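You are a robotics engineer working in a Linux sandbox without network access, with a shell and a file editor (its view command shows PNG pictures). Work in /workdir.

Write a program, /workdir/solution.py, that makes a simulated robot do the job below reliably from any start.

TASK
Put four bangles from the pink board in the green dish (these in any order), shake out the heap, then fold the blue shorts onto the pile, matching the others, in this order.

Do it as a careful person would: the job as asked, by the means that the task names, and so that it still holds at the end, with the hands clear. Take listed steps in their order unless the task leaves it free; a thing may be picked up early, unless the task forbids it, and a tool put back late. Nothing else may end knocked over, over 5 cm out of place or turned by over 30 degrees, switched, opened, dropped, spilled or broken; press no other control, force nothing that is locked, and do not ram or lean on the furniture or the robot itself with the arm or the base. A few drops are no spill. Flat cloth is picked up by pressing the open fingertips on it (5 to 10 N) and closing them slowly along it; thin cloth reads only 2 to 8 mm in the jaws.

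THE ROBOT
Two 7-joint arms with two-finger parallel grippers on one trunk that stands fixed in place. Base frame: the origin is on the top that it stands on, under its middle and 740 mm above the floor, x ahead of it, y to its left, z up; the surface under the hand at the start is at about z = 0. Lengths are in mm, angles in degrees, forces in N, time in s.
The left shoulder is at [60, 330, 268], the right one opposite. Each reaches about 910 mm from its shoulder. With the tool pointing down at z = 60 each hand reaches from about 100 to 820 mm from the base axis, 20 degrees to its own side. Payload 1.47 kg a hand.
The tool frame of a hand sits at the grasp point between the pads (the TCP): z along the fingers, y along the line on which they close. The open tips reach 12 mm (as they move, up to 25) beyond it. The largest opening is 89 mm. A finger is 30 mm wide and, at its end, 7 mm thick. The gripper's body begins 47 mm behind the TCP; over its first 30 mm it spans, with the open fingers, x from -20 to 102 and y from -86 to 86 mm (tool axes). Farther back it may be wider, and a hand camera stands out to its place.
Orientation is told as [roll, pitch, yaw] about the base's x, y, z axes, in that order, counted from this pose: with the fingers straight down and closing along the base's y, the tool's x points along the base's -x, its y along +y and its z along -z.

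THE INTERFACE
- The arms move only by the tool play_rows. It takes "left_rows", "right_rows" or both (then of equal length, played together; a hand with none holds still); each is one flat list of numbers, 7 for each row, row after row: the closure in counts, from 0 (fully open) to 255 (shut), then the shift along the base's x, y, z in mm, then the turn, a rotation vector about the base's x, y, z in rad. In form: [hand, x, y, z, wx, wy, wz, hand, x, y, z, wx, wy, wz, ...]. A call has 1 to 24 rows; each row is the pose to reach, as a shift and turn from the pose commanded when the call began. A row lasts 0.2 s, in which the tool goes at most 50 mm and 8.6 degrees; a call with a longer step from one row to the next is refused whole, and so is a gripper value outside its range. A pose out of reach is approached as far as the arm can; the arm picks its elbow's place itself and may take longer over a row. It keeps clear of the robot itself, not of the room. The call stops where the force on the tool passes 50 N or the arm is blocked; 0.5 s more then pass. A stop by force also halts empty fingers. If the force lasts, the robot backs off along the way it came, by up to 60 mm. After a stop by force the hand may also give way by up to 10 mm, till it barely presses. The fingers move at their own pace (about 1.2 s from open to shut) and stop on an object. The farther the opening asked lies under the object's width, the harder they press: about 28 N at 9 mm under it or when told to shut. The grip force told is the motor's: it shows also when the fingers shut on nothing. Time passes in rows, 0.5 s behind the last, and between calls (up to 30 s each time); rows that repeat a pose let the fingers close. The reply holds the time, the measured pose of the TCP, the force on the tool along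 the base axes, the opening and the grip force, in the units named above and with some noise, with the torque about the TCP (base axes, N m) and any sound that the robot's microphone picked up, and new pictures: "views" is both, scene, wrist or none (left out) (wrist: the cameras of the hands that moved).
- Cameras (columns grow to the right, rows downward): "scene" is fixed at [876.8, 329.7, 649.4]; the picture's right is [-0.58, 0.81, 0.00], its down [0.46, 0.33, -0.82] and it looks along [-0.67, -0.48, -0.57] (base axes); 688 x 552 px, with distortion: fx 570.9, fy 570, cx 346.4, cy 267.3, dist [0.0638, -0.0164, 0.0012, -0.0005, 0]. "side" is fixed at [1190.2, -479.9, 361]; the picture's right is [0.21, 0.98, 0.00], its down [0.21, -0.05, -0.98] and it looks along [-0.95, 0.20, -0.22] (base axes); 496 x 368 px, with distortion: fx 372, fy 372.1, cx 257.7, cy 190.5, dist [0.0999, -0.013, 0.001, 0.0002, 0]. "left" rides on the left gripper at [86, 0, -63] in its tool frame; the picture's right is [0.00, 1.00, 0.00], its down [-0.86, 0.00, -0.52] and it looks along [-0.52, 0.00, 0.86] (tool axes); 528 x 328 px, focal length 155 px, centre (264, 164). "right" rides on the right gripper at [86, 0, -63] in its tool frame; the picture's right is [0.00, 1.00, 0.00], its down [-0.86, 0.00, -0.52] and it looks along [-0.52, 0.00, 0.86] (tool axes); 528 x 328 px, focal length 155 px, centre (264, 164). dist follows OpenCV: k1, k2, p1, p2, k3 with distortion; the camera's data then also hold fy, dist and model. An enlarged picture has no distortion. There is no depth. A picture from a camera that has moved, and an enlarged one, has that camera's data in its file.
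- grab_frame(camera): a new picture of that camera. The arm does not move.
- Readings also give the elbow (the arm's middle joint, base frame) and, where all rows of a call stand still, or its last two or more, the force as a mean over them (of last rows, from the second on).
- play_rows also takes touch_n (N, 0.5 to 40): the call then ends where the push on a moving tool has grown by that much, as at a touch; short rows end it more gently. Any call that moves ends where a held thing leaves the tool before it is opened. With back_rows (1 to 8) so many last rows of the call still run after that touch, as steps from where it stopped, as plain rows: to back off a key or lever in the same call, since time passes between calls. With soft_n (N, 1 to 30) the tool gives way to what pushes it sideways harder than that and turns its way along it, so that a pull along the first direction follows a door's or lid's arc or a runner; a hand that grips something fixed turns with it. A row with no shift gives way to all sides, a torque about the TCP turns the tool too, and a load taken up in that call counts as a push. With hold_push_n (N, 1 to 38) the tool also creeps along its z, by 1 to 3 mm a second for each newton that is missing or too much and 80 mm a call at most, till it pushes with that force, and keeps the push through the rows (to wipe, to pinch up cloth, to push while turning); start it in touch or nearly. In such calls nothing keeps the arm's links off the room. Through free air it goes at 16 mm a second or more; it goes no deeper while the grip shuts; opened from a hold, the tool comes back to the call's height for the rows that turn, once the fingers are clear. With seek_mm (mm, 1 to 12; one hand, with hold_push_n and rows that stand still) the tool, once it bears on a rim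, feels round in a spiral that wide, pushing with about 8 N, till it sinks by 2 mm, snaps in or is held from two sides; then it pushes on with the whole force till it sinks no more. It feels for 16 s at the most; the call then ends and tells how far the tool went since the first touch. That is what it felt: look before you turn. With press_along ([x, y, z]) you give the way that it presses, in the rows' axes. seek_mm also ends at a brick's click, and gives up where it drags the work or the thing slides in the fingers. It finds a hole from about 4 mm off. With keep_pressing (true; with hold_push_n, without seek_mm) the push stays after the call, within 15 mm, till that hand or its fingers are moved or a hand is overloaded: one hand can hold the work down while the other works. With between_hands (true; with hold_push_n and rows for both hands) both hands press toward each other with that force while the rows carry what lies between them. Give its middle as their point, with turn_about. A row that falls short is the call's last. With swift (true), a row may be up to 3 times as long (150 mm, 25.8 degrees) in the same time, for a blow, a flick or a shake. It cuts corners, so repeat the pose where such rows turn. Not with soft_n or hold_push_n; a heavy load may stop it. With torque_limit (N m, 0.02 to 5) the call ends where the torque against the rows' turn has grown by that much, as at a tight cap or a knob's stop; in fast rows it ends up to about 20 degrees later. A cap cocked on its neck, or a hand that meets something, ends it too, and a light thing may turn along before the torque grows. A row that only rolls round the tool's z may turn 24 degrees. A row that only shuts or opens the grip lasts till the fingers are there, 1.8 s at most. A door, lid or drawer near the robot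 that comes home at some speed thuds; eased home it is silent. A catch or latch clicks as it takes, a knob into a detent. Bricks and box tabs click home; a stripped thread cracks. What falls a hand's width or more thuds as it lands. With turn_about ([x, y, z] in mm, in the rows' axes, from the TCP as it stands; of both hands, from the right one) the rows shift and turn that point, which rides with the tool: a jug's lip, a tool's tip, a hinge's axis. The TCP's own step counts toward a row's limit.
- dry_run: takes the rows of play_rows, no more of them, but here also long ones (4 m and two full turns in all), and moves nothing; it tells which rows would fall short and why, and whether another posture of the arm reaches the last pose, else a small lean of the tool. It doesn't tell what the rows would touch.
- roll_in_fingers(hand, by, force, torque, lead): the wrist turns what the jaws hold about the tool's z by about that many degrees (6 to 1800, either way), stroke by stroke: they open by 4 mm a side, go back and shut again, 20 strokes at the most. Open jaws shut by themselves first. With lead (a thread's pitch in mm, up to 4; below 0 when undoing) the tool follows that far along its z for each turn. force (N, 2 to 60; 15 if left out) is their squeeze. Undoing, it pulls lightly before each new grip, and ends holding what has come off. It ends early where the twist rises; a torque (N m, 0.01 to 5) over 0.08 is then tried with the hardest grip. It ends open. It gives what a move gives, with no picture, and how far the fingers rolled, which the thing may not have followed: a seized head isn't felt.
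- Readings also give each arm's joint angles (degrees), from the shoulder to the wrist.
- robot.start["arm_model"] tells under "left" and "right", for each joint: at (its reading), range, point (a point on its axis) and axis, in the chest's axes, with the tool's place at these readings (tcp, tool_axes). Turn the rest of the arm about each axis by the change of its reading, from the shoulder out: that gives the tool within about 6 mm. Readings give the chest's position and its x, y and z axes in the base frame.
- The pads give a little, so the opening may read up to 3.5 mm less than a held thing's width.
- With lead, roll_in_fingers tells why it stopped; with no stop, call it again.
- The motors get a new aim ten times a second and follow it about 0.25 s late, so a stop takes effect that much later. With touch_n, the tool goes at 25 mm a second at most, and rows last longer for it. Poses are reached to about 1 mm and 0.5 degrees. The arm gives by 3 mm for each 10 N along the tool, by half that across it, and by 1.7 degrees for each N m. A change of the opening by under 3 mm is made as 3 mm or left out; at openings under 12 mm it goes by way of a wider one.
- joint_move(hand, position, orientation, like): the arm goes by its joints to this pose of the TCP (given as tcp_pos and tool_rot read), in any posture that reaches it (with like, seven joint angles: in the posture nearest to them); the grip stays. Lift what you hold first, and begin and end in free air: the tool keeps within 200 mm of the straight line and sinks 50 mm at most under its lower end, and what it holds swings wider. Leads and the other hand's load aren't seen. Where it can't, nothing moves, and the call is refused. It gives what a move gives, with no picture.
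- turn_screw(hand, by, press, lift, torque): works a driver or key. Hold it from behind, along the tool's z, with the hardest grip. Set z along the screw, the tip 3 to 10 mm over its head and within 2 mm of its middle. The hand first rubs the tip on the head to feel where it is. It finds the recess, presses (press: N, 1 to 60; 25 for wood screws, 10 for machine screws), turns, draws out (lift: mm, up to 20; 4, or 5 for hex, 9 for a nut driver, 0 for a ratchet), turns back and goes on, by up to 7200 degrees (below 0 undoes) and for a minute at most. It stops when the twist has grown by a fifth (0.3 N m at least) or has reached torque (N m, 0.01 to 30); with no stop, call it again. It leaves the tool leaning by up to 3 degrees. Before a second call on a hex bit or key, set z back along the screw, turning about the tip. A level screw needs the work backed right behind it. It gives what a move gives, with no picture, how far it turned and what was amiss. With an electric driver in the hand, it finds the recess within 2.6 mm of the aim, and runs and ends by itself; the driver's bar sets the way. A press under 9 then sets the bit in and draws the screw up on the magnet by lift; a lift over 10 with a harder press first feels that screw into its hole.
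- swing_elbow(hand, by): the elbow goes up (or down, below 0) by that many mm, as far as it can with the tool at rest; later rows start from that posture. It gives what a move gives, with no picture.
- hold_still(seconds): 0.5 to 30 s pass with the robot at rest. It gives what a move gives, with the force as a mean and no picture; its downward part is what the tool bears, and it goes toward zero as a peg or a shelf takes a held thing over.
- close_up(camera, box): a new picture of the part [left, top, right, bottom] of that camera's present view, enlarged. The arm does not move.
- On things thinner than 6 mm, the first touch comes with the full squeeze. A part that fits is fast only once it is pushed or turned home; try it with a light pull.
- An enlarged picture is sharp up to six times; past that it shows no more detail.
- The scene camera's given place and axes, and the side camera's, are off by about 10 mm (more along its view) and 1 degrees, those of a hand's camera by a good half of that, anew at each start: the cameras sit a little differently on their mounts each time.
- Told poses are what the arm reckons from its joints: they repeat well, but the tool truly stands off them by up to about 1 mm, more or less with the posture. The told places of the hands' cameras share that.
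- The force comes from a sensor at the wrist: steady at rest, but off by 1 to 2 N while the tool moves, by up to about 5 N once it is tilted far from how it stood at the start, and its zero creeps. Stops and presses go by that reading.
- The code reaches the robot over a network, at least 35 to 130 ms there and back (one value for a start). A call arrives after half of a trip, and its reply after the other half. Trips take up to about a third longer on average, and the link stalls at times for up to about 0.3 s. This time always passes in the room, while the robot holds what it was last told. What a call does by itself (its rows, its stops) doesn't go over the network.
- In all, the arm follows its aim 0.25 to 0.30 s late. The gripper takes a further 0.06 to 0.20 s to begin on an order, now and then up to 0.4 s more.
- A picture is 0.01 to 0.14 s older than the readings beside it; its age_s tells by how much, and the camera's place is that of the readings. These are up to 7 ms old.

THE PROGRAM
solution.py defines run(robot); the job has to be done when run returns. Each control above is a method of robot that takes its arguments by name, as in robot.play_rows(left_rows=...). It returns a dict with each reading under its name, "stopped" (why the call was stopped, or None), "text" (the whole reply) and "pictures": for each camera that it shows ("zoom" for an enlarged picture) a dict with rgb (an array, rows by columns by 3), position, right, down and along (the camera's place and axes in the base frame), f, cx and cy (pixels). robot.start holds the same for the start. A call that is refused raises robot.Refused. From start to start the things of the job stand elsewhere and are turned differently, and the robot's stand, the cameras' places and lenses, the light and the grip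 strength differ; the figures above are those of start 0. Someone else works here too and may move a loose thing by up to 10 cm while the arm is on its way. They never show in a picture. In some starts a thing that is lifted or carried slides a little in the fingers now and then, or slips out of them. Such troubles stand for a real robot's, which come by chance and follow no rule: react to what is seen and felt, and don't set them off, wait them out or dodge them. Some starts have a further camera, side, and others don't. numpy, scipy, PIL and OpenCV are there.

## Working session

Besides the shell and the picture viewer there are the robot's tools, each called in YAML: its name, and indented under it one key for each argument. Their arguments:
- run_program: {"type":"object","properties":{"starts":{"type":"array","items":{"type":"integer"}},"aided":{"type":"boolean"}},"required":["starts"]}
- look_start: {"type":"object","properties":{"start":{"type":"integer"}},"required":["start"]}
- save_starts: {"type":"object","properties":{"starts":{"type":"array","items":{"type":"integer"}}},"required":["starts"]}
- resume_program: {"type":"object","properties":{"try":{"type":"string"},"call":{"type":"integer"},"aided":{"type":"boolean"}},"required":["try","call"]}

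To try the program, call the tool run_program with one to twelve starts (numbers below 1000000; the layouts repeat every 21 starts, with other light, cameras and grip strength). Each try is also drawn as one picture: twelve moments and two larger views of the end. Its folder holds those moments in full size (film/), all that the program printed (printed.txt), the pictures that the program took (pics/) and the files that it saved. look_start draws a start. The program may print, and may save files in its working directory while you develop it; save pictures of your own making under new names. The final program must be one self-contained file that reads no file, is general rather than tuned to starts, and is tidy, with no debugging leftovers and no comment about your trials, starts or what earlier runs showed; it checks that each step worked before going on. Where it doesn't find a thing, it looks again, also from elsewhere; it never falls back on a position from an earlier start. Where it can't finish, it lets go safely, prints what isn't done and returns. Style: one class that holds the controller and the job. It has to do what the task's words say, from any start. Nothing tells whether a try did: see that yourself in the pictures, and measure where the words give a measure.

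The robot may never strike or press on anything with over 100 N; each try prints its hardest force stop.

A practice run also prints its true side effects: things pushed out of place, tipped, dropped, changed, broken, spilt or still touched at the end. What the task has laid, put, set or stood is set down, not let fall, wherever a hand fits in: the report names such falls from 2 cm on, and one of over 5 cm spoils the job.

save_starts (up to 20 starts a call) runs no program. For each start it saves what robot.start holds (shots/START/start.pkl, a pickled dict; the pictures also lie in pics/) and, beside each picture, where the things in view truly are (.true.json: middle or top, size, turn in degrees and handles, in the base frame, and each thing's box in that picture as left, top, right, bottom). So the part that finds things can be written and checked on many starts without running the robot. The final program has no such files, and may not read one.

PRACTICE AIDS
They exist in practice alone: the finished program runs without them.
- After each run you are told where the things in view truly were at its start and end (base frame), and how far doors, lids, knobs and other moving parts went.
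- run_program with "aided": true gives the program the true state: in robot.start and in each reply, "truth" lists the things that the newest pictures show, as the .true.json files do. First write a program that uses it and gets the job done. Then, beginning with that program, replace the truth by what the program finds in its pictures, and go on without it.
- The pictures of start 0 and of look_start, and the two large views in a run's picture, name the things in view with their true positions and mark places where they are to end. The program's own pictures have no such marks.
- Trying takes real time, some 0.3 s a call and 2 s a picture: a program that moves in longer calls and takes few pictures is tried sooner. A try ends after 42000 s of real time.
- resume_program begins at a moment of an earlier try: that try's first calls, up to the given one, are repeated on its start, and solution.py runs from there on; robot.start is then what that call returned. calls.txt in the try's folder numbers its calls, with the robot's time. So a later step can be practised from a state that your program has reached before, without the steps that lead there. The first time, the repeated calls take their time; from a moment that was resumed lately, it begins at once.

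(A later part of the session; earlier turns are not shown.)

```bash
cd /workdir && ls && wc -l src/*.py solution.py && ls runs | tail -20
```

```text
pics
runs
shots
solution.py
src
start0
tmp
tools
   353 src/base.py
    91 src/dev.py
    17 src/e1.py
    22 src/e10.py
    18 src/e2.py
    19 src/e3.py
    45 src/e4.py
    52 src/e5.py
    50 src/e6.py
     8 src/e7.py
    34 src/e8.py
    23 src/e9.py
   860 src/job.py
    72 src/x.py
  1023 solution.py
  2687 total
021_start1
022_start1
023_start1
023_start12
023_start2
023_start4
023_start6
023_start9
024_start0
024_start1
024_start11
024_start12
024_start2
024_start3
024_start4
024_start5
024_start6
024_start7
024_start8
024_start9
```

```bash
cd /workdir && cat src/job.py
```

```text
"""Put the bangles in the dish, shake out the shorts and fold them onto the pile.

Lengths are in mm and angles in degrees, in the robot's base frame.
"""
from itertools import combinations

import cv2
import numpy as np
from scipy.ndimage import minimum_filter1d
from scipy.optimize import least_squares
from scipy.spatial.transform import Rotation

HANDS = ("left", "right")
SHOULDER = {"left": np.array([60.0, 330.0]), "right": np.array([60.0, -330.0])}
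DOWN = np.diag([-1.0, 1.0, -1.0])
UP = np.array([0.0, 0.0, 1.0])
OPEN = 89.0
TABLE_FRONT = 600.0

BANGLES = 4
RING_RADIUS = 26.5
RING_HEIGHT = 14.0
DISH_SIDE = 145.0
DISH_RIM = 30.0
PILE_TOP = 43.0
PILE_LENGTH = 280.0
PILE_WIDTH = 319.0
WAIST = 375.0
WAISTBAND = 37.0
RISE = 290.0


def unit(angle):
    return np.array([np.cos(np.radians(angle)), np.sin(np.radians(angle)), 0.0])


def heading(vector):
    return float(np.degrees(np.arctan2(vector[1], vector[0])))


def wrap(angle, middle=0.0, period=360.0):
    return (angle - middle + period / 2) % period + middle - period / 2


def at(point, z):
    return np.array([point[0], point[1], z], float)


def apart(a, b):
    return float(np.hypot(a[0] - b[0], a[1] - b[1]))


def tool(spin, lean=0.0, toward=0.0):
    """A hand pointing down, turned by spin, its fingers then leant toward a heading."""
    tilt = Rotation.from_rotvec(unit(toward - 90) * np.radians(lean))
    return (tilt * Rotation.from_euler("z", spin, degrees=True)).as_matrix() @ DOWN


class Job:
    def __init__(self, robot):
        self.robot = robot
        self.now = robot.start
        self.opening = {hand: OPEN for hand in HANDS}
        self.mount = {hand: np.zeros(6) for hand in HANDS}
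        self.white = {}
        self.dish = None
        self.stored = []
        self.pile = None

    # Readings

    def position(self, hand):
        return np.array(self.now[hand + "_tcp_pos"], float)

    def rotation(self, hand):
        turn = Rotation.from_euler("xyz", self.now[hand + "_tool_rot"], degrees=True)
        return turn.as_matrix() @ DOWN

    def force(self, hand):
        return np.array(self.now[hand + "_force"], float)

    def gap(self, hand):
        return self.now[hand + "_finger_gap"]

    def holds(self, hand):
        return self.opening[hand] == 0 and self.gap(hand) > 0.8

    def require_hold(self, *hands):
        for hand in hands:
            if not self.holds(hand):
                raise RuntimeError(f"the {hand} hand holds nothing")

    # Motion

    @staticmethod
    def counts(opening):
        return float(np.clip(255 * (1 - opening / OPEN), 0, 255))

    @staticmethod
    def between(start, goal, step, turn):
        """Poses from start to goal, for the same hands, no more than step and turn apart."""
        spans = {hand: (goal[hand][0] - p, Rotation.from_matrix(goal[hand][1] @ r.T).as_rotvec())
                 for hand, (p, r) in start.items()}
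        count = max(max(np.linalg.norm(shift) / step, np.degrees(np.linalg.norm(w)) / turn)
                    for shift, w in spans.values())
        count = max(1, int(np.ceil(count)))
        return [{hand: (start[hand][0] + shift * k / count,
                        Rotation.from_rotvec(w * k / count).as_matrix() @ start[hand][1])
                 for hand, (shift, w) in spans.items()} for k in range(1, count + 1)]

    def poses(self, hands):
        return {hand: (self.position(hand), self.rotation(hand)) for hand in hands}

    def play(self, poses, **options):
        rows = {}
        for hand, (p0, r0) in self.poses(poses[0]).items():
            rows[hand + "_rows"] = [
                float(value) for pose in poses
                for value in (self.counts(self.opening[hand]), *(pose[hand][0] - p0),
                              *Rotation.from_matrix(pose[hand][1] @ r0.T).as_rotvec())]
        self.now = self.robot.play_rows(views="none", **rows, **options)
        return self.now["stopped"]

    def follow(self, waypoints, step=48.0, rest=0, **options):
        """Go through waypoints, each a dict of hand: (position, rotation or None).

        With touch_n, tell whether something was touched; any other stop is an error.
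        """
        last = self.poses(waypoints[0])
        path = []
        for waypoint in waypoints:
            goal = {hand: (np.array(p, float), last[hand][1] if r is None else r)
                    for hand, (p, r) in waypoint.items()}
            path += self.between(last, goal, step, 8.3)
            last = goal
        path += [last] * rest
        while path:
            bridge = self.between(self.poses(last), path[0], 49.5, 8.5)[:-1][:12]
            count = 24 - len(bridge)
            if len(bridge) == 12:
                raise RuntimeError("a pose is out of reach")
            stopped = self.play(bridge + path[:count], **options)
            if stopped and "touch_n" in options and "changed by" in stopped:
                return True
            if stopped:
                raise RuntimeError(stopped)
            path = path[count:]
        return False

    def move(self, hand, position, rotation=None, **options):
        return self.follow([{hand: (position, rotation)}], **options)

    def shift(self, hand, by, **options):
        return self.move(hand, self.position(hand) + by, **options)

    def travel(self, hand, position, spin, lean=0.0, toward=0.0, rest=1):
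        """Go through free air to a pose, ending with the elbow up and the wrist unflipped."""
        rotation = tool(spin, lean, toward)
        joints = self.now[hand + "_joint angles"]
        if abs(joints[2]) > 30 or abs(joints[4]) > 80 or joints[5] < 10:
            bearing = heading(np.array(position[:2]) - SHOULDER[hand])
            sign = 1 if hand == "right" else -1
            like = [sign * bearing, 0, 0, 110, 0, 70, sign * wrap(bearing + 180 - spin)]
            angles = Rotation.from_matrix(rotation @ DOWN).as_euler("xyz", degrees=True)
            try:
                self.now = self.robot.joint_move(hand=hand, position=[float(v) for v in position],
                                                 orientation=angles.tolist(), like=like)
            except self.robot.Refused as refusal:
                print("going straight, as the joint move was refused:", refusal)
        self.follow(self.turning_way(hand, position, spin, rotation), rest=rest)

    def turning_way(self, hand, position, spin, rotation):
        """Waypoints to a pose which turn the hand the way round that its wrist allows."""
        bearing = heading(self.position(hand)[:2] - SHOULDER[hand])
        present = wrap(heading(self.rotation(hand)[:, 1]) - 90, bearing + 180)
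        way = [{hand: (position, rotation)}]
        if abs(spin - present) > 150:
            way.insert(0, {hand: ((self.position(hand) + position) / 2, tool((spin + present) / 2))})
        return way

    def jaws(self, hands, *openings, **options):
        row = [float(value) for opening in openings
               for value in (self.counts(opening), 0, 0, 0, 0, 0, 0)]
        self.opening.update({hand: openings[-1] for hand in hands})
        self.now = self.robot.play_rows(views="none", **{hand + "_rows": row for hand in hands},
                                        **options)

    def squeeze(self, hands, **options):
        """Shut on cloth, and again where it gave way and left the grip weak."""
        for _ in range(4):
            self.jaws(hands, 5.0, 0.0, **options)
            hands = [hand for hand in hands
                     if self.holds(hand) and self.now[hand + "_grasp_force"] < 16]
            if not hands:
                return

    def pinch(self, targets, opening, height=0.0):
        """Press the open fingertips on cloth and gather it; targets is hand: (point, rotation)."""
        self.opening.update({hand: opening for hand in targets})
        self.follow([{hand: (at(p, height + z), r) for hand, (p, r) in targets.items()}
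                     for z in (100, 52)], step=40)
        for hand, (point, rotation) in targets.items():
            if apart(self.position(hand), point) > 12:
                raise RuntimeError(f"the {hand} hand does not reach the cloth")
            if not self.move(hand, at(point, 4), rotation, step=10, touch_n=4):
                raise RuntimeError(f"the {hand} hand felt no cloth")
        self.squeeze(list(targets), hold_push_n=7)
        self.require_hold(*targets)

    # Pictures

    def view(self, hand, around=None, size=None):
        """A picture of a hand's camera, enlarged to size mm around a point if one is given."""
        whole = self.balanced(self.robot.grab_frame(camera=hand)["pictures"][hand], hand)
        if around is None:
            return whole
        half = whole["focal"] * size / 2 / np.linalg.norm(around - whole["origin"])
        limit = np.array(whole["rgb"].shape[1::-1])
        middle = np.clip(self.pixels(whole, around), 20, limit - 20)
        box = [*np.maximum(middle - half, 0), *np.minimum(middle + half, limit)]
        reply = self.robot.close_up(camera=hand, box=[int(v) for v in box])
        return self.balanced(reply["pictures"]["zoom"], hand)

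    def balanced(self, picture, hand):
        """A picture with its camera's data, scaled so that the table is a grey of 1."""
        rgb = picture["rgb"].astype(np.float32)
        smooth = cv2.blur(rgb, (5, 5))[::4, ::4].reshape(-1, 3) + 1
        light = smooth.mean(axis=1)
        bright = light > 0.45 * np.percentile(light, 95)
        light, tints = light[bright], (smooth / light[:, None])[bright]
        white = self.white.setdefault(hand, np.median(tints, axis=0))
        grey = np.abs(tints - white).sum(axis=1) < 0.08
        if grey.mean() > 0.15:
            white, light = np.median(tints[grey], axis=0), light[grey]
        return {"rgb": rgb / (white * np.median(light)).astype(np.float32), "hand": hand,
                "origin": np.array(picture["position"], float),
                "axes": np.array([picture[k] for k in ("right", "down", "along")], float).T,
                "focal": picture["f"], "centre": np.array([picture["cx"], picture["cy"]])}

    def camera(self, view):
        """The camera's place and axes, with what is known about its mount put right."""
        mount = self.mount[view["hand"]]
        turn = Rotation.from_rotvec(np.radians(mount[3:])).as_matrix()
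        return view["origin"] + view["axes"] @ mount[:3], view["axes"] @ turn

    def pixels(self, view, points):
        origin, axes = self.camera(view)
        local = (np.asarray(points) - origin) @ axes
        return view["centre"] + view["focal"] * local[..., :2] / np.maximum(local[..., 2:], 1e-3)

    def rays(self, view, pixels):
        origin, axes = self.camera(view)
        local = (np.asarray(pixels, float) - view["centre"]) / view["focal"]
        rays = np.concatenate([local, np.ones_like(local[..., :1])], axis=-1) @ axes.T
        return origin, rays / np.linalg.norm(rays, axis=-1, keepdims=True)

    def sample(self, view, points):
        pixels = self.pixels(view, points).astype(np.float32)
        return cv2.remap(view["rgb"], pixels, None, cv2.INTER_LINEAR)

    def plan(self, view, middle, reach, z):
        """The level plane at height z, a pixel to the mm, x along the rows; and its first point."""
        first = np.array(middle[:2], float) - reach
        x, y = np.meshgrid(*(np.arange(2 * reach) + c for c in first))
        return self.sample(view, np.stack([x, y, np.full_like(x, z)], axis=-1)), first

    @staticmethod
    def colours(image, blur=1.0):
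        """Brightness, and the shares by which green exceeds blue and red."""
        red, green, blue = cv2.split(cv2.GaussianBlur(image, (0, 0), blur))
        total = red + green + blue + 0.15
        return total / 3, (green - blue) / total, (green - red) / total

    @classmethod
    def denim(cls, image):
        light, over_blue, over_red = cls.colours(image)
        return (light > 0.13) & (over_red - over_blue > 0.065) & (over_blue < -0.02)

    @staticmethod
    def border(mask, least):
        """The outline of a mask's largest patch in steps of a pixel; None if under least pixels."""
        found = cv2.findContours(mask.astype(np.uint8), cv2.RETR_EXTERNAL, cv2.CHAIN_APPROX_NONE)[0]
        largest = max(found, key=cv2.contourArea, default=None)
        if largest is None or cv2.contourArea(largest) < least:
            return None
        points = largest[:, 0].astype(float)
        points = sum(np.roll(points, k, axis=0) for k in (-1, 0, 1)) / 3
        length = np.cumsum(np.linalg.norm(points - np.roll(points, 1, axis=0), axis=1))
        marks = np.arange(length[-1])
        return np.stack([np.interp(marks, length, p, period=length[-1]) for p in points.T], axis=1)

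    @staticmethod
    def corners(outline, span, widest):
        """The indices and angles of an outline's convex corners."""
        back, ahead = ((np.roll(outline, k, axis=0) - outline)[:, :2] @ [1, 1j] for k in (span, -span))
        angles = np.angle(ahead * back.conj(), deg=True) % 360
        sharpest = angles == minimum_filter1d(angles, 2 * span + 1, mode="wrap")
        indices = np.flatnonzero(sharpest & (angles < widest))
        return indices, angles[indices]

    def overlook(self, point, height, spin=180.0, size=None):
        """Look down on a point with the right hand's camera, clear of its fingers."""
        outward = at(point, 0) - 68 * unit(spin - 180) - at(SHOULDER["right"], 0)
        place = at(SHOULDER["right"], height) + outward * max(1, 260 / np.linalg.norm(outward))
        self.opening["right"] = OPEN
        self.travel("right", place, spin, 14, spin - 180)
        return self.view("right", None if size is None else at(point, 0), size)

    # The things on the board

    def find_rings(self, view, middle, reach):
        image, first = self.plan(view, middle, reach, RING_HEIGHT)
        light, over_blue, over_red = self.colours(image)
        gold = np.clip((over_blue - 0.045) / 0.04, 0, 1) * (light > 0.2) * (over_red < 0.01)
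        gold = gold.astype(np.float32)
        wide = cv2.dilate(gold, cv2.getStructuringElement(cv2.MORPH_ELLIPSE, (9, 9)))
        offsets = [np.round(RING_RADIUS * unit(a)[:2]).astype(int) for a in range(0, 360, 15)]
        around = sum(np.roll(wide, offset, axis=(0, 1)) for offset in offsets) / len(offsets)
        radius = np.hypot(*np.mgrid[-40:41, -40:41])
        kernel = np.exp(-0.5 * ((radius - RING_RADIUS) / 5) ** 2).astype(np.float32)
        match = cv2.filter2D(gold, -1, kernel / kernel.sum())
        match *= (around > 0.75) & (cv2.blur(gold, (11, 11)) < 0.5)
        rings = []
        while match.max() > 0.15:
            row, column = np.unravel_index(match.argmax(), match.shape)
            rings.append(at(first + [column, row], RING_HEIGHT))
            cv2.circle(match, (int(column), int(row)), 36, 0, -1)
        return rings

    def find_dish(self, view, middle, reach):
        """The middle of the dish's rim and the heading of a side."""
        image, first = self.plan(view, middle, reach, DISH_RIM)
< truncated lines 333-561 >
...find_dish(view, self.dish[0], 220)
            if dish:
                self.dish = dish
                self.stored = [ring - dish[0] for ring in self.find_rings(view, dish[0], 120)
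                               if self.in_dish(ring)]
                return
        raise RuntimeError("the dish is not where it was")

    def clearance(self, point, rings):
        """The distance from a point to the nearest thing on the board."""
        boxes = [(*self.dish, [DISH_SIDE / 2, DISH_SIDE / 2])]
        if self.pile:
            corner, angle = self.pile
            middle = corner - PILE_LENGTH / 2 * unit(angle) + PILE_WIDTH / 2 * unit(angle + 90)
            boxes.append((middle, angle, [PILE_LENGTH / 2 + 12, PILE_WIDTH / 2 + 12]))
        gaps = [apart(point, ring) - RING_RADIUS - 3 for ring in rings]
        for middle, angle, half in boxes:
            local = np.abs([(point - middle) @ unit(angle + a) for a in (0, 90)])
            gaps.append(np.linalg.norm(np.maximum(local - half, 0)))
        return min(gaps)

    def take_bangle(self, ring, rings, side, spin):
        """Pinch a bangle's wall; side is where the hand is to be of it once it is turned to spin."""
        for _ in range(3):
            others = [other for other in rings if apart(other, ring) > 35]
            bearing = heading(ring[:2] - SHOULDER["right"])
            turn = max((t for t in range(-180, 180, 15) if 25 < spin + t - bearing < 335),
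                       key=lambda t: min(self.clearance(ring + 50 * unit(side + t), others), 34) - abs(t) / 40)
            self.opening["right"] = 30.0
            self.travel("right", at(ring + RING_RADIUS * unit(side + turn), 105), spin + turn)
            rings = [seen for seen in self.find_rings(self.view("right"), ring, 170) if not self.in_dish(seen)]
            expected, ring = ring, min(rings, key=lambda seen: apart(seen, ring), default=None)
            if ring is None:
                return False
            if apart(ring, expected) < 12:
                break
        else:
            return False
        wall = ring + RING_RADIUS * unit(side + turn)
        self.move("right", at(wall, 56), step=30)
        self.move("right", at(wall, 16), step=10, touch_n=3)
        if self.position("right")[2] < 38:
            self.shift("right", 7 * UP)
            self.jaws(["right"], 0.0)
        self.move("right", at(wall, 80), step=30)
        return self.holds("right")

    def set_bangle(self, cell, spin):
        """Set the held bangle down in the corner of the dish that lies at heading cell."""
        for _ in range(3):
            middle, angle = self.dish
            turn = wrap(angle + 45 - cell, 0, 90)
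            place = middle + (46 - RING_RADIUS) * unit(cell + turn)
            self.follow(self.turning_way("right", at(place, 80), spin + turn, tool(spin + turn)), rest=1)
            self.require_hold("right")
            dish = self.find_dish(self.view("right"), middle, 220)
            if not dish:
                self.shift("right", 130 * UP, rest=1)
                dish = self.find_dish(self.view("right"), middle, 260)
                self.shift("right", -130 * UP)
            if not dish or apart(dish[0], middle) < 9:
                break
            self.dish = dish
        self.move("right", at(place, 66))
        self.move("right", at(place, 24), step=7, touch_n=3)
        self.jaws(["right"], 20.0)
        self.move("right", at(place, 100), step=40)

    def store_bangles(self):
        loose = self.survey(first=True)
        for _ in range(3 * BANGLES):
            if not loose:
                if len(self.stored) >= BANGLES:
                    return
                loose = self.survey(first=False)
                continue
            ring = loose.pop(int(np.argmin([apart(ring, self.dish[0]) for ring in loose])))
            cell = max((self.dish[1] + a for a in (45, 135, -45, -135)),
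                       key=lambda a: min([apart(46 * unit(a), other) for other in self.stored] + [55]))
            spin = wrap(cell - 90, 215, 180)
            try:
                if self.take_bangle(ring, loose, cell + 180, spin):
                    self.set_bangle(cell, spin)
                    self.inspect_dish()
            except RuntimeError as trouble:
                print("with a bangle:", trouble)
                self.release("right")
        raise RuntimeError(f"only {len(self.stored)} bangles are in the dish")

    # The shorts

    def pick_corner(self):
        """Pinch the likeliest waist corner of the shorts with the right hand; give its spin."""
        for middle in ((230, -640), (400, -400), (350, -50)):
            outline = self.cloth_outline(self.overlook(middle, 420), middle, 450)
            if outline is not None:
                break
        else:
            raise RuntimeError("the shorts are not in sight")
        middle = (outline.min(axis=0) + outline.max(axis=0)) / 2
        size = np.ptp(outline, axis=0).max() + 120
        view = self.overlook(middle, min(size - 80, 440), size=size)
        for _ in range(3):
            outline = self.cloth_outline(view, middle, 420)
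            corners = [] if outline is None else self.cloth_corners(view, outline)
            spots = [(tip + 36 * unit(inward), inward) for _, tip, inward in corners]
            spots = [(spot, inward) for spot, inward in spots
                     if 205 < apart(spot, SHOULDER["right"]) < 700 and spot[0] < TABLE_FRONT - 30]
            if not spots:
                break
            expected, (middle, inward) = middle, spots[0]
            bearing = heading(middle[:2] - SHOULDER["right"])
            spin = np.clip(wrap(inward + 180, bearing + 180), bearing + 10, bearing + 350)
            if apart(middle, expected) < 15:
                self.pinch({"right": (middle, tool(spin))}, 56.0, height=25)
                return spin
            self.travel("right", at(middle, 150), spin)
            view = self.view("right", at(middle, 0), 300)
        raise RuntimeError("no corner of the shorts can be taken")

    def hang(self, spin):
        """Lift the shorts by the held corner until they hang clear."""
        start = self.position("right")
        self.follow([{"right": (start + 30 * unit(spin - 180) + 125 * UP, None)},
                     {"right": ((300, (start[1] - 420) / 2, 450), tool((spin + 95) / 2))}])
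        self.require_hold("right")

    def take_free_corner(self):
        """Take the hanging end of the waistband with the left hand."""
        spin = 95.0
        for attempt in range(5):
            self.opening["left"] = OPEN
            self.move("right", (350, -420, 625), tool(spin, 22, 0), step=40)
            self.require_hold("right")
            views = []
            for place, lean, toward in (((250, -190, 360), 55, -65), ((370, -240, 360), 50, -90),
                                        ((450, -220, 310), 70, -110), ((530, -280, 310), 75, -115)):
                self.move("left", place, tool(toward + 180, lean, toward), rest=6 if not views else 1)
                views.append(self.view("left"))
            corner = self.find_free_corner(views)
            self.move("left", (420, -200, 300), tool(90, 80, -90))
            if corner is None:
                spin = 95.0 + (35, -30, 70, 0, 0)[attempt]
                continue
            outward = wrap(heading(corner - self.position("right")), 100)
            if abs(outward - 100) > 45:
                spin = np.clip(spin - (outward - 100), 15, 220)
                continue
            toward = (outward - 270) / 2
            rotation = tool(toward + 180, 80, toward)
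            ahead = rotation[:, 2]
            self.follow([{"left": (corner + s * ahead + z * UP, rotation)}
                         for s, z in ((-75, -25), (12, -25), (12, 14))], step=30, rest=1)
            self.squeeze(["left"])
            if self.holds("left"):
                return
            self.jaws(["left"], OPEN)
            self.shift("left", -110 * ahead)
        raise RuntimeError("the waistband's other end was not caught")

    def stretch_and_shake(self):
        """Draw the waistband taut between the hands and shake the shorts out."""
        self.follow([{"left": ((420, -280, 530), tool(90, 50, -90)),
                      "right": ((420, -590, 530), tool(180, 30, -30))}], step=40)
        while self.force("right")[1] - self.force("left")[1] < 5:
            self.require_hold(*HANDS)
            if self.span() > WAIST + 30:
                raise RuntimeError("the hands do not hold the waistband's ends")
            self.shift("right", np.array([0, -12, 0]))
        poses = self.poses(HANDS)
        self.play([{hand: (p + [x, 0, z], r) for hand, (p, r) in poses.items()}
                   for x, z in ((30, 0), (-30, -40), (30, 0), (-30, -40), (0, 0), (0, 0))], swift=True)
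        self.require_hold(*HANDS)

    def span(self):
        return float(np.linalg.norm(self.position("left") - self.position("right")))

    def lay_open(self, angle=-4.0, low=220.0):
        """Hang the shorts beyond the table's edge and draw them over it, waist first."""
        half = self.span() / 2 - 2
        end = np.array([210.0, -335.0, 0.0])

        def line(x, z, turned, left, right):
            middle = at(end + (x - end[0]) * unit(angle), z)
            across = half * unit(turned + 90)
            return {"left": (middle + across, tool(*left)), "right": (middle - across, tool(*right))}

        out = (110, 65, -50), (200, 35, -20)
        self.follow([line(660, 500, 0, *out)], step=40, rest=2)
        self.require_hold(*HANDS)
        last = line(end[0], 42, angle, (90, 40, -80), (215,))
        if self.clearance(last["left"][0], []) < 45:
            last["left"][0][2] += PILE_TOP
        self.follow([line(680, low, 0, *out), line(450, 130, angle, (100, 45, -70), (210, 10, 0)), last], step=40)
        self.require_hold(*HANDS)
        self.jaws(HANDS, 50.0)
        self.follow([{"left": (self.position("left") + [10, 90, 150], None),
                      "right": (self.position("right") + [40, -20, 150], None)}])
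        self.stand_by()

    def stand_by(self):
        self.opening["left"] = OPEN
        self.travel("left", (350, 130, 280), 150, rest=0)

    def halve(self, waist, crotch):
        """Lift the shorts by their middle seam and lay the two halves down together."""
        angle = heading(crotch - waist)
        band, fork = waist + 42 * unit(angle), crotch + 5 * unit(angle)
        length = apart(band, fork)
        self.travel("right", (480, -640, 250), 180 + angle, rest=0)
        self.move("left", at(band + [30, 120, 0], 130), tool(180 + angle))
        self.pinch({"left": (band, tool(180 + angle))}, 85.0)
        self.move("left", at(band, 40), tool(180 + angle, 22, angle - 90), step=20)
        self.move("right", at(fork, 140))
        self.pinch({"right": (fork, tool(180 + angle))}, 85.0)

        def ridge(y, z, turned, left, right):
            point = np.array([250.0, y, z])
            return {"left": (point, tool(180 + turned, left, turned - 90)),
                    "right": (point + length * unit(turned), tool(180 + turned, right, turned + 90))}

        start = min(-60.0, self.dish[0][1] - DISH_SIDE / 2 - 5)
        self.follow([ridge(band[1] + 30, 180, angle, 25, 0), ridge(start - 60, 370, angle, 20, 0)], step=30, rest=2)
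        self.require_hold(*HANDS)
        self.follow([ridge(start, 335, -3, 15, 0), ridge(-190, 178, -5, 15, 20),
                     ridge(-360, 48, -6, 18, 45), ridge(-390, 42, -6, 22, 50)], step=25)
        self.require_hold(*HANDS)
        self.jaws(HANDS, 30.0)
        self.follow([{"left": (self.position("left") + [0, 5, 70], None),
                      "right": (self.position("right") + [0, -50, 40], None)},
                     {"left": (self.position("left") + [30, 150, 190], None),
                      "right": (self.position("right") + [0, -60, 200], None)}], step=30)
        self.stand_by()

    def fold_onto_pile(self, fold, angle, width):
        """Lift the halved shorts by the line of the cross fold and lay them on the pile."""
        inset = 25.0
        rotation = tool(90 + angle)
        spots = {"left": fold + (width - inset) * unit(angle + 90), "right": fold + inset * unit(angle + 90)}
        self.opening.update(left=85.0, right=85.0)
        self.follow([{hand: (at(spot, 200), rotation) for hand, spot in spots.items()}])
        self.pinch({hand: (spot, rotation) for hand, spot in spots.items()}, 85.0)
        span = self.span()

        def line(point, z, turned, lean):
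            leant = tool(90 + turned, lean, 180 + turned)
            return {"left": (at(point + span * unit(turned + 90), z), leant), "right": (at(point, z), leant)}

        self.follow([line(spots["right"] - 20 * unit(angle), 150, angle, 0),
                     line(spots["right"] + [-90, 120, 0], 355, angle, 0)], step=35)
        self.require_hold(*HANDS)
        corner, angle = self.pile
        front = corner + inset * unit(angle + 90)
        rear = front - PILE_LENGTH * unit(angle)
        self.follow([line(rear + 140 * unit(angle), 360, angle, 20)], step=35)
        self.follow([line(rear + 27 * unit(angle), 340, angle, 40)], step=20, rest=5)
        self.require_hold(*HANDS)
        self.follow([line(rear + 27 * unit(angle), 302, angle, 40), line(front - 2 * unit(angle), 72, angle, 50)],
                    step=20, rest=1)
        self.jaws(HANDS, 36.0)
        self.follow([{hand: (self.position(hand) + s * unit(angle) + z * UP, None) for hand in HANDS}
                     for s, z in ((55, 25), (60, 140))], step=20)
        self.travel("left", (330, 330, 380), 60, rest=0)

    def look_at_pile(self):
        corner, angle = self.pile or (np.array([380.0, -130.0, 0.0]), 0.0)
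        return self.overlook(corner - 120 * unit(angle) + 140 * unit(angle + 90), 380, size=620)

    def fold_shorts(self):
        self.hang(self.pick_corner())
        self.take_free_corner()
        self.stretch_and_shake()
        self.lay_open()
        seam = self.measure_open(self.overlook((380, -380), 440))
        if seam is None:
            raise RuntimeError("the shorts do not lie open")
        self.halve(*seam)
        halved = self.measure_halved(self.overlook((390, -300), 400, size=640))
        if halved is None:
            raise RuntimeError("the halves do not lie together")
        self.fold_onto_pile(*halved)
        return self.measure_folded(self.look_at_pile())

    # The whole job

    def release(self, hand):
        """Lower what a hand holds until it rests, let go and rise."""
        if self.holds(hand):
            self.move(hand, at(self.position(hand), 30), step=10, touch_n=3)
        self.jaws([hand], 30.0)
        self.move(hand, at(self.position(hand), max(self.position(hand)[2], 140)))

    def run(self):
        self.travel("left", (330, 330, 380), 60, rest=0)
        self.store_bangles()
        print(self.fold_shorts())


def run(robot):
    Job(robot).run()
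```

```bash
cd /workdir && cat src/dev.py src/x.py tools/mk.sh
```

```text
# ---- development shim ----
import builtins, pickle, time, traceback
def I(a): return np.round(np.array(a, float)).astype(int).tolist()
def print(*a):
    with open("log.txt", "a") as f: builtins.print(*a, file=f)
def which(robot):
    key = robot.start["pictures"]["scene"]["position"]
    T = {0:(876,329),1:(1043,-297),2:(858,-542),3:(752,-605),4:(780,-446),5:(755,334),6:(687,-925),7:(804,-461),8:(1015,-163),9:(879,-343),10:(1001,-700),11:(1215,164),12:(847,240),13:(881,134),14:(1028,-487),15:(1040,-2),16:(857,87),17:(858,238),18:(1154,-987),19:(846,264)}
    return min(T, key=lambda k: abs(T[k][0] - key[0]) + abs(T[k][1] - key[1]))

class Spy:
    def __init__(s, robot): s.r = robot; s.start = robot.start; s.Refused = robot.Refused; s.truth = {}; s.n = 0; s.tag = ""; s.calls = 0; s.job = None; s.learn(robot.start)
    def learn(s, r):
        T = r.get("truth") or []
        for name in {t["name"] for t in T}: s.truth[name] = [t for t in T if t["name"] == name]
    def __getattr__(s, name):
        def call(**kw):
            r = getattr(s.r, name)(**kw); s.calls += 1
            if name in ("grab_frame", "close_up"):
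                s.learn(r); s.n += 1
                pic = next(iter(r["pictures"].values()))
                pickle.dump({"pic": pic, "truth": r.get("truth"), "cam": kw["camera"], "mount": s.job.mount, "white": s.job.white, "now": {k: v for k, v in s.job.now.items() if k not in ("pictures", "truth")}, "pile": s.job.pile}, open("%02d_%s.pkl" % (s.n, s.tag), "wb"))
            elif name == "joint_move": print("  joint_move", kw["hand"], I(s.job.now[kw["hand"] + "_joint angles"]), "->", I(r[kw["hand"] + "_joint angles"]), r["stopped"])
            elif r.get("stopped") and "changed by" not in r["stopped"]: print("  STOP", r["stopped"][:120])
            return r
        return call

class Dev(Job):
    def __init__(s, robot):
        super().__init__(Spy(robot)); s.robot.job = s; s.v = which(robot)
    def T(s, name):
        for k, v in s.robot.truth.items():
            if k.startswith(name): return v
    def say(s, tag, hands=HANDS):
        L = s.now
        print(tag, "#%d t=%.0f" % (s.robot.calls, L["time"]), *["| %s p%s f%s g%.1f/%.0f q%s" % (h[0], I(L[h + "_tcp_pos"]), I(L[h + "_force"]), L[h + "_finger_gap"], L[h + "_grasp_force"], I(L[h + "_joint angles"])) for h in hands])
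    def show(s, tag, snap=None):
        if snap: s.robot.grab_frame(camera=snap)
        t = s.T("blue")
        if t: t = t[0]; print("  ", tag, "own", I(t["own_corners"]), "neck", I(t["neck"]), "open", t["lies_open"], "top", t["top_z"], "box", I(t["corners"]))
    def squeeze(s, hands, **o):
        z = [round(s.position(h)[2]) for h in hands]; t = s.now["time"]
        super().squeeze(hands, **o); s.say("  squeezed from z%s in %.1fs" % (z, s.now["time"] - t), hands)
    def jaws(s, hands, *o, **k):
        if s.robot.tag in ("take_bangle", "set_bangle"): print("   jaws", o, "at", I(s.position("right")), s.gap("right"))
        elif o[-1] > 0: s.say("  opening", hands)
        super().jaws(hands, *o, **k)
        if o[-1] == 0 and s.robot.tag != "take_bangle" and any(s.now[h + "_grasp_force"] < 16 for h in hands): print("   weak", [(s.gap(h), s.now[h + "_grasp_force"]) for h in hands])
    def calibrate(s, views):
        t = time.process_time(); super().calibrate(views); print("  mount", s.mount["right"].round(1), "cpu %.1f" % (time.process_time() - t))
    def survey(s, first):
        r = super().survey(first)
        if s.T("bangle"):
            B = [np.array(t["centre"]) for t in s.robot.start["truth"] if t["name"] == "bangle"]
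            P = s.T("folded cream")[0]; pc = np.array(P["centre"]) + 140 * unit(P["yaw"] - 90) - 159.5 * unit(P["yaw"])
            print("  rings err", [I(min((x - b for b in B), key=np.linalg.norm)[:2]) for x in r], "pile err", s.pile and (I((s.pile[0] - pc)[:2]), round(s.pile[1] - P["yaw"] + 90, 1)))
        else: print("  rings", I(r), "pile", s.pile)
        return r
    def inspect_dish(s):
        super().inspect_dish()
        print("  dish", I(s.dish[0][:2] - (s.T("green")[0]["centre"][:2] if s.T("green") else 0)), "stored", [I(r[:2]) for r in s.stored])
    def cloth_corners(s, view, outline):
        r = super().cloth_corners(view, outline); W = np.array(s.T("blue")[0]["own_corners"][3]) if s.T("blue") else 0
        print("  corners", [(round(float(c[0]), 2), I((c[1] - W)[:2]), round(c[2])) for c in r[:3]]); return r
    def find_free_corner(s, views):
        r = super().find_free_corner(views)
        print("  W2", r is not None and I(r), "true", s.T("blue") and s.T("blue")[0]["own_corners"][2]); return r
    def measure_open(s, view):
        r = super().measure_open(view); print("  open", r and I(r)); s.show("flat"); return r
    def measure_halved(s, view):
        r = super().measure_halved(view); print("  halved", r and (I(r[0]), I(r[1:]))); s.show("halved"); return r
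    def measure_folded(s, view):
        r = super().measure_folded(view); print("  folded", r is not None and I(r), "pile", I(s.pile[0]), round(s.pile[1], 1)); s.show("end", "scene"); return r

def traced(name):
    inner = getattr(Dev, name)
    def f(s, *a, **k):
        old, s.robot.tag = s.robot.tag, name
        try: return inner(s, *a, **k)
        finally:
            if name not in ("take_bangle", "set_bangle", "survey"): s.say(name)
            s.robot.tag = old
    setattr(Dev, name, f)
for name in "survey take_bangle set_bangle store_bangles pick_corner hang take_free_corner stretch_and_shake lay_open halve fold_onto_pile fold_shorts".split(): traced(name)

def run(robot):
    job = Exp(robot)
    try: job.run()
    except Exception: print(traceback.format_exc()[-600:])

class Exp(Dev):
    def restore(s, mount, white, pile, dish):
        s.mount["right"] = np.array(mount); s.white = {k: np.array(v) for k, v in white.items()}
        s.pile = (np.array(pile[0]), pile[1]); s.dish = (np.array(dish[0]), dish[1])
    def squeeze(s, hands, **o):
        z = [round(s.position(h)[2]) for h in hands]
        Job.jaws(s, hands, 5.0, 0.0, **o); s.say("  squeezed from z%s" % z, hands)
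    def snap(s, *cams):
        for c in cams: s.robot.grab_frame(camera=c)
    def true_fold(s, view, level=375, lean=40, gap=50.0):
        outline = s.cloth_outline(view, (380, -380), 450)
        waist, crotch = s.measure_open(view); angle = heading(crotch - waist)
        u, n = unit(angle), unit(angle + 90)
        along, across = (outline - waist) @ u, (outline - waist) @ n
        def edges(a):
            c = across[np.abs(along - a) < 4]; return c.min(), c.max()
        r0, l0 = edges(35); r1, l1 = edges(level); print("  edges", I([r0, l0, r1, l1]), "angle", round(angle))
        a0 = waist + 35 * u + (r0 + 28) * n; b0 = waist + level * u + (r1 + 22) * n
        a1 = waist + 35 * u + (l0 - 28) * n; b1 = waist + level * u + (l1 - 22) * n
        s.opening.update(left=gap, right=gap)
        RL = tool(85, lean, -95); RR = tool(90 + angle - 15)
        s.travel("right", at(b0, 120), 90 + angle - 15)
        s.pinch({"right": (b0, RR)}, gap)
        s.follow([{"left": ((300, -200, 150), RL)}, {"left": (at(a0 + [20, 20, 0], 90), RL)}, {"left": (at(a0, 52), RL)}], rest=1); s.say("over")
        s.move("left", at(a0, 4), RL, step=10, touch_n=4)
        s.squeeze(["left"], hold_push_n=7, press_along=[0, 0, -1]); s.snap("scene", "left")
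        way = []
        for t in np.linspace(0, 1, 9)[1:]:
            f = (1 - np.cos(np.pi * t)) / 2 * .6 + .4 * t; h = np.sin(np.pi * t)
            way.append({"left": (at(a0 + (a1 - a0) * f, 38 + h * .36 * apart(a0, a1)), tool(85, lean + (65 - lean) * min(1, 2 * t), -95)),
                        "right": (at(b0 + (b1 - b0) * f, 38 + h * .38 * apart(b0, b1)), tool(90 + angle - 15 + 30 * t, 50 * t, angle - 90))})
        s.follow(way[:4], step=30); s.say("top"); s.show("top", "scene")
        s.follow(way[4:], step=25, rest=1); s.show("down", "scene")
        s.jaws(HANDS, 40.0)
        s.follow([{h: (s.position(h) + d, None) for h in HANDS} for d in ([0, 45, 35], [0, 70, 150])], step=30)
        s.stand_by()
    def fold_onto_pile(s, fold, angle, width):
        inset = 25.0
        rotation = tool(90 + angle)
        spots = {"left": fold + (width - inset) * unit(angle + 90), "right": fold + inset * unit(angle + 90)}
        s.opening.update(left=85.0, right=85.0)
        s.follow([{hand: (at(spot, 200), rotation) for hand, spot in spots.items()}])
        s.pinch({hand: (spot, rotation) for hand, spot in spots.items()}, 85.0)
        span = s.span()
        def line(point, z, turned, lean):
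            leant = tool(90 + turned, lean, 180 + turned)
            return {"left": (at(point + span * unit(turned + 90), z), leant), "right": (at(point, z), leant)}
        s.follow([line(spots["right"] - 20 * unit(angle), 150, angle, 0), line(spots["right"] + [-90, 60, 0], 355, angle, 0)], step=35)
        for k in range(6):
            s.say("span %d" % s.span())
            if s.force("right")[1] - s.force("left")[1] > 4: break
            s.shift("left", 6 * unit(angle + 90))
        span = s.span(); s.show("hung", "scene"); s.snap("side")
        corner, angle = s.pile
        front = corner + (inset + 8) * unit(angle + 90)
        rear = front - PILE_LENGTH * unit(angle)
        s.follow([line(rear + 140 * unit(angle), 360, angle, 25)], step=35)
        s.follow([line(rear + 27 * unit(angle), 340, angle, 50)], step=20, rest=5); s.show("rear", "scene")
        s.follow([line(rear + 27 * unit(angle), 295, angle, 50), line(front - 70 * unit(angle), 105, angle, 55), line(front - 2 * unit(angle), 70, angle, 55)], step=25, rest=1)
        s.jaws(HANDS, 36.0)
        s.follow([{hand: (s.position(hand) + d * unit(angle) + z * UP, None) for hand in HANDS} for d, z in ((55, 25), (60, 140))], step=20)
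        s.travel("left", (330, 330, 380), 60, rest=0)
    def run(s):
        print(__import__("os").getcwd())
        s.restore(*STATE); s.robot.tag = "x"
        s.true_fold(s.overlook((380, -380), 440))
        halved = s.measure_halved(s.overlook((390, -250), 400, size=640)); s.snap("scene")
        if halved is None: return
        s.fold_onto_pile(*halved)
        s.measure_folded(s.look_at_pile())
STATE = ([6.79, -8.05, -2.38, -0.33, -0.29, 0.42], {'right': [1.0490000247955322, 1.0069999694824219, 0.9440000057220459], 'left': [1.0140000581741333, 1.0149999856948853, 0.972000002861023]}, ([373.8, -89.6, 38.0], -1.1), ([480.0, 144.0, 19.0], -2.0))
#!/bin/sh
cd /workdir; cat src/job.py src/dev.py src/x.py > solution.py; python3 -c "import solution"
```

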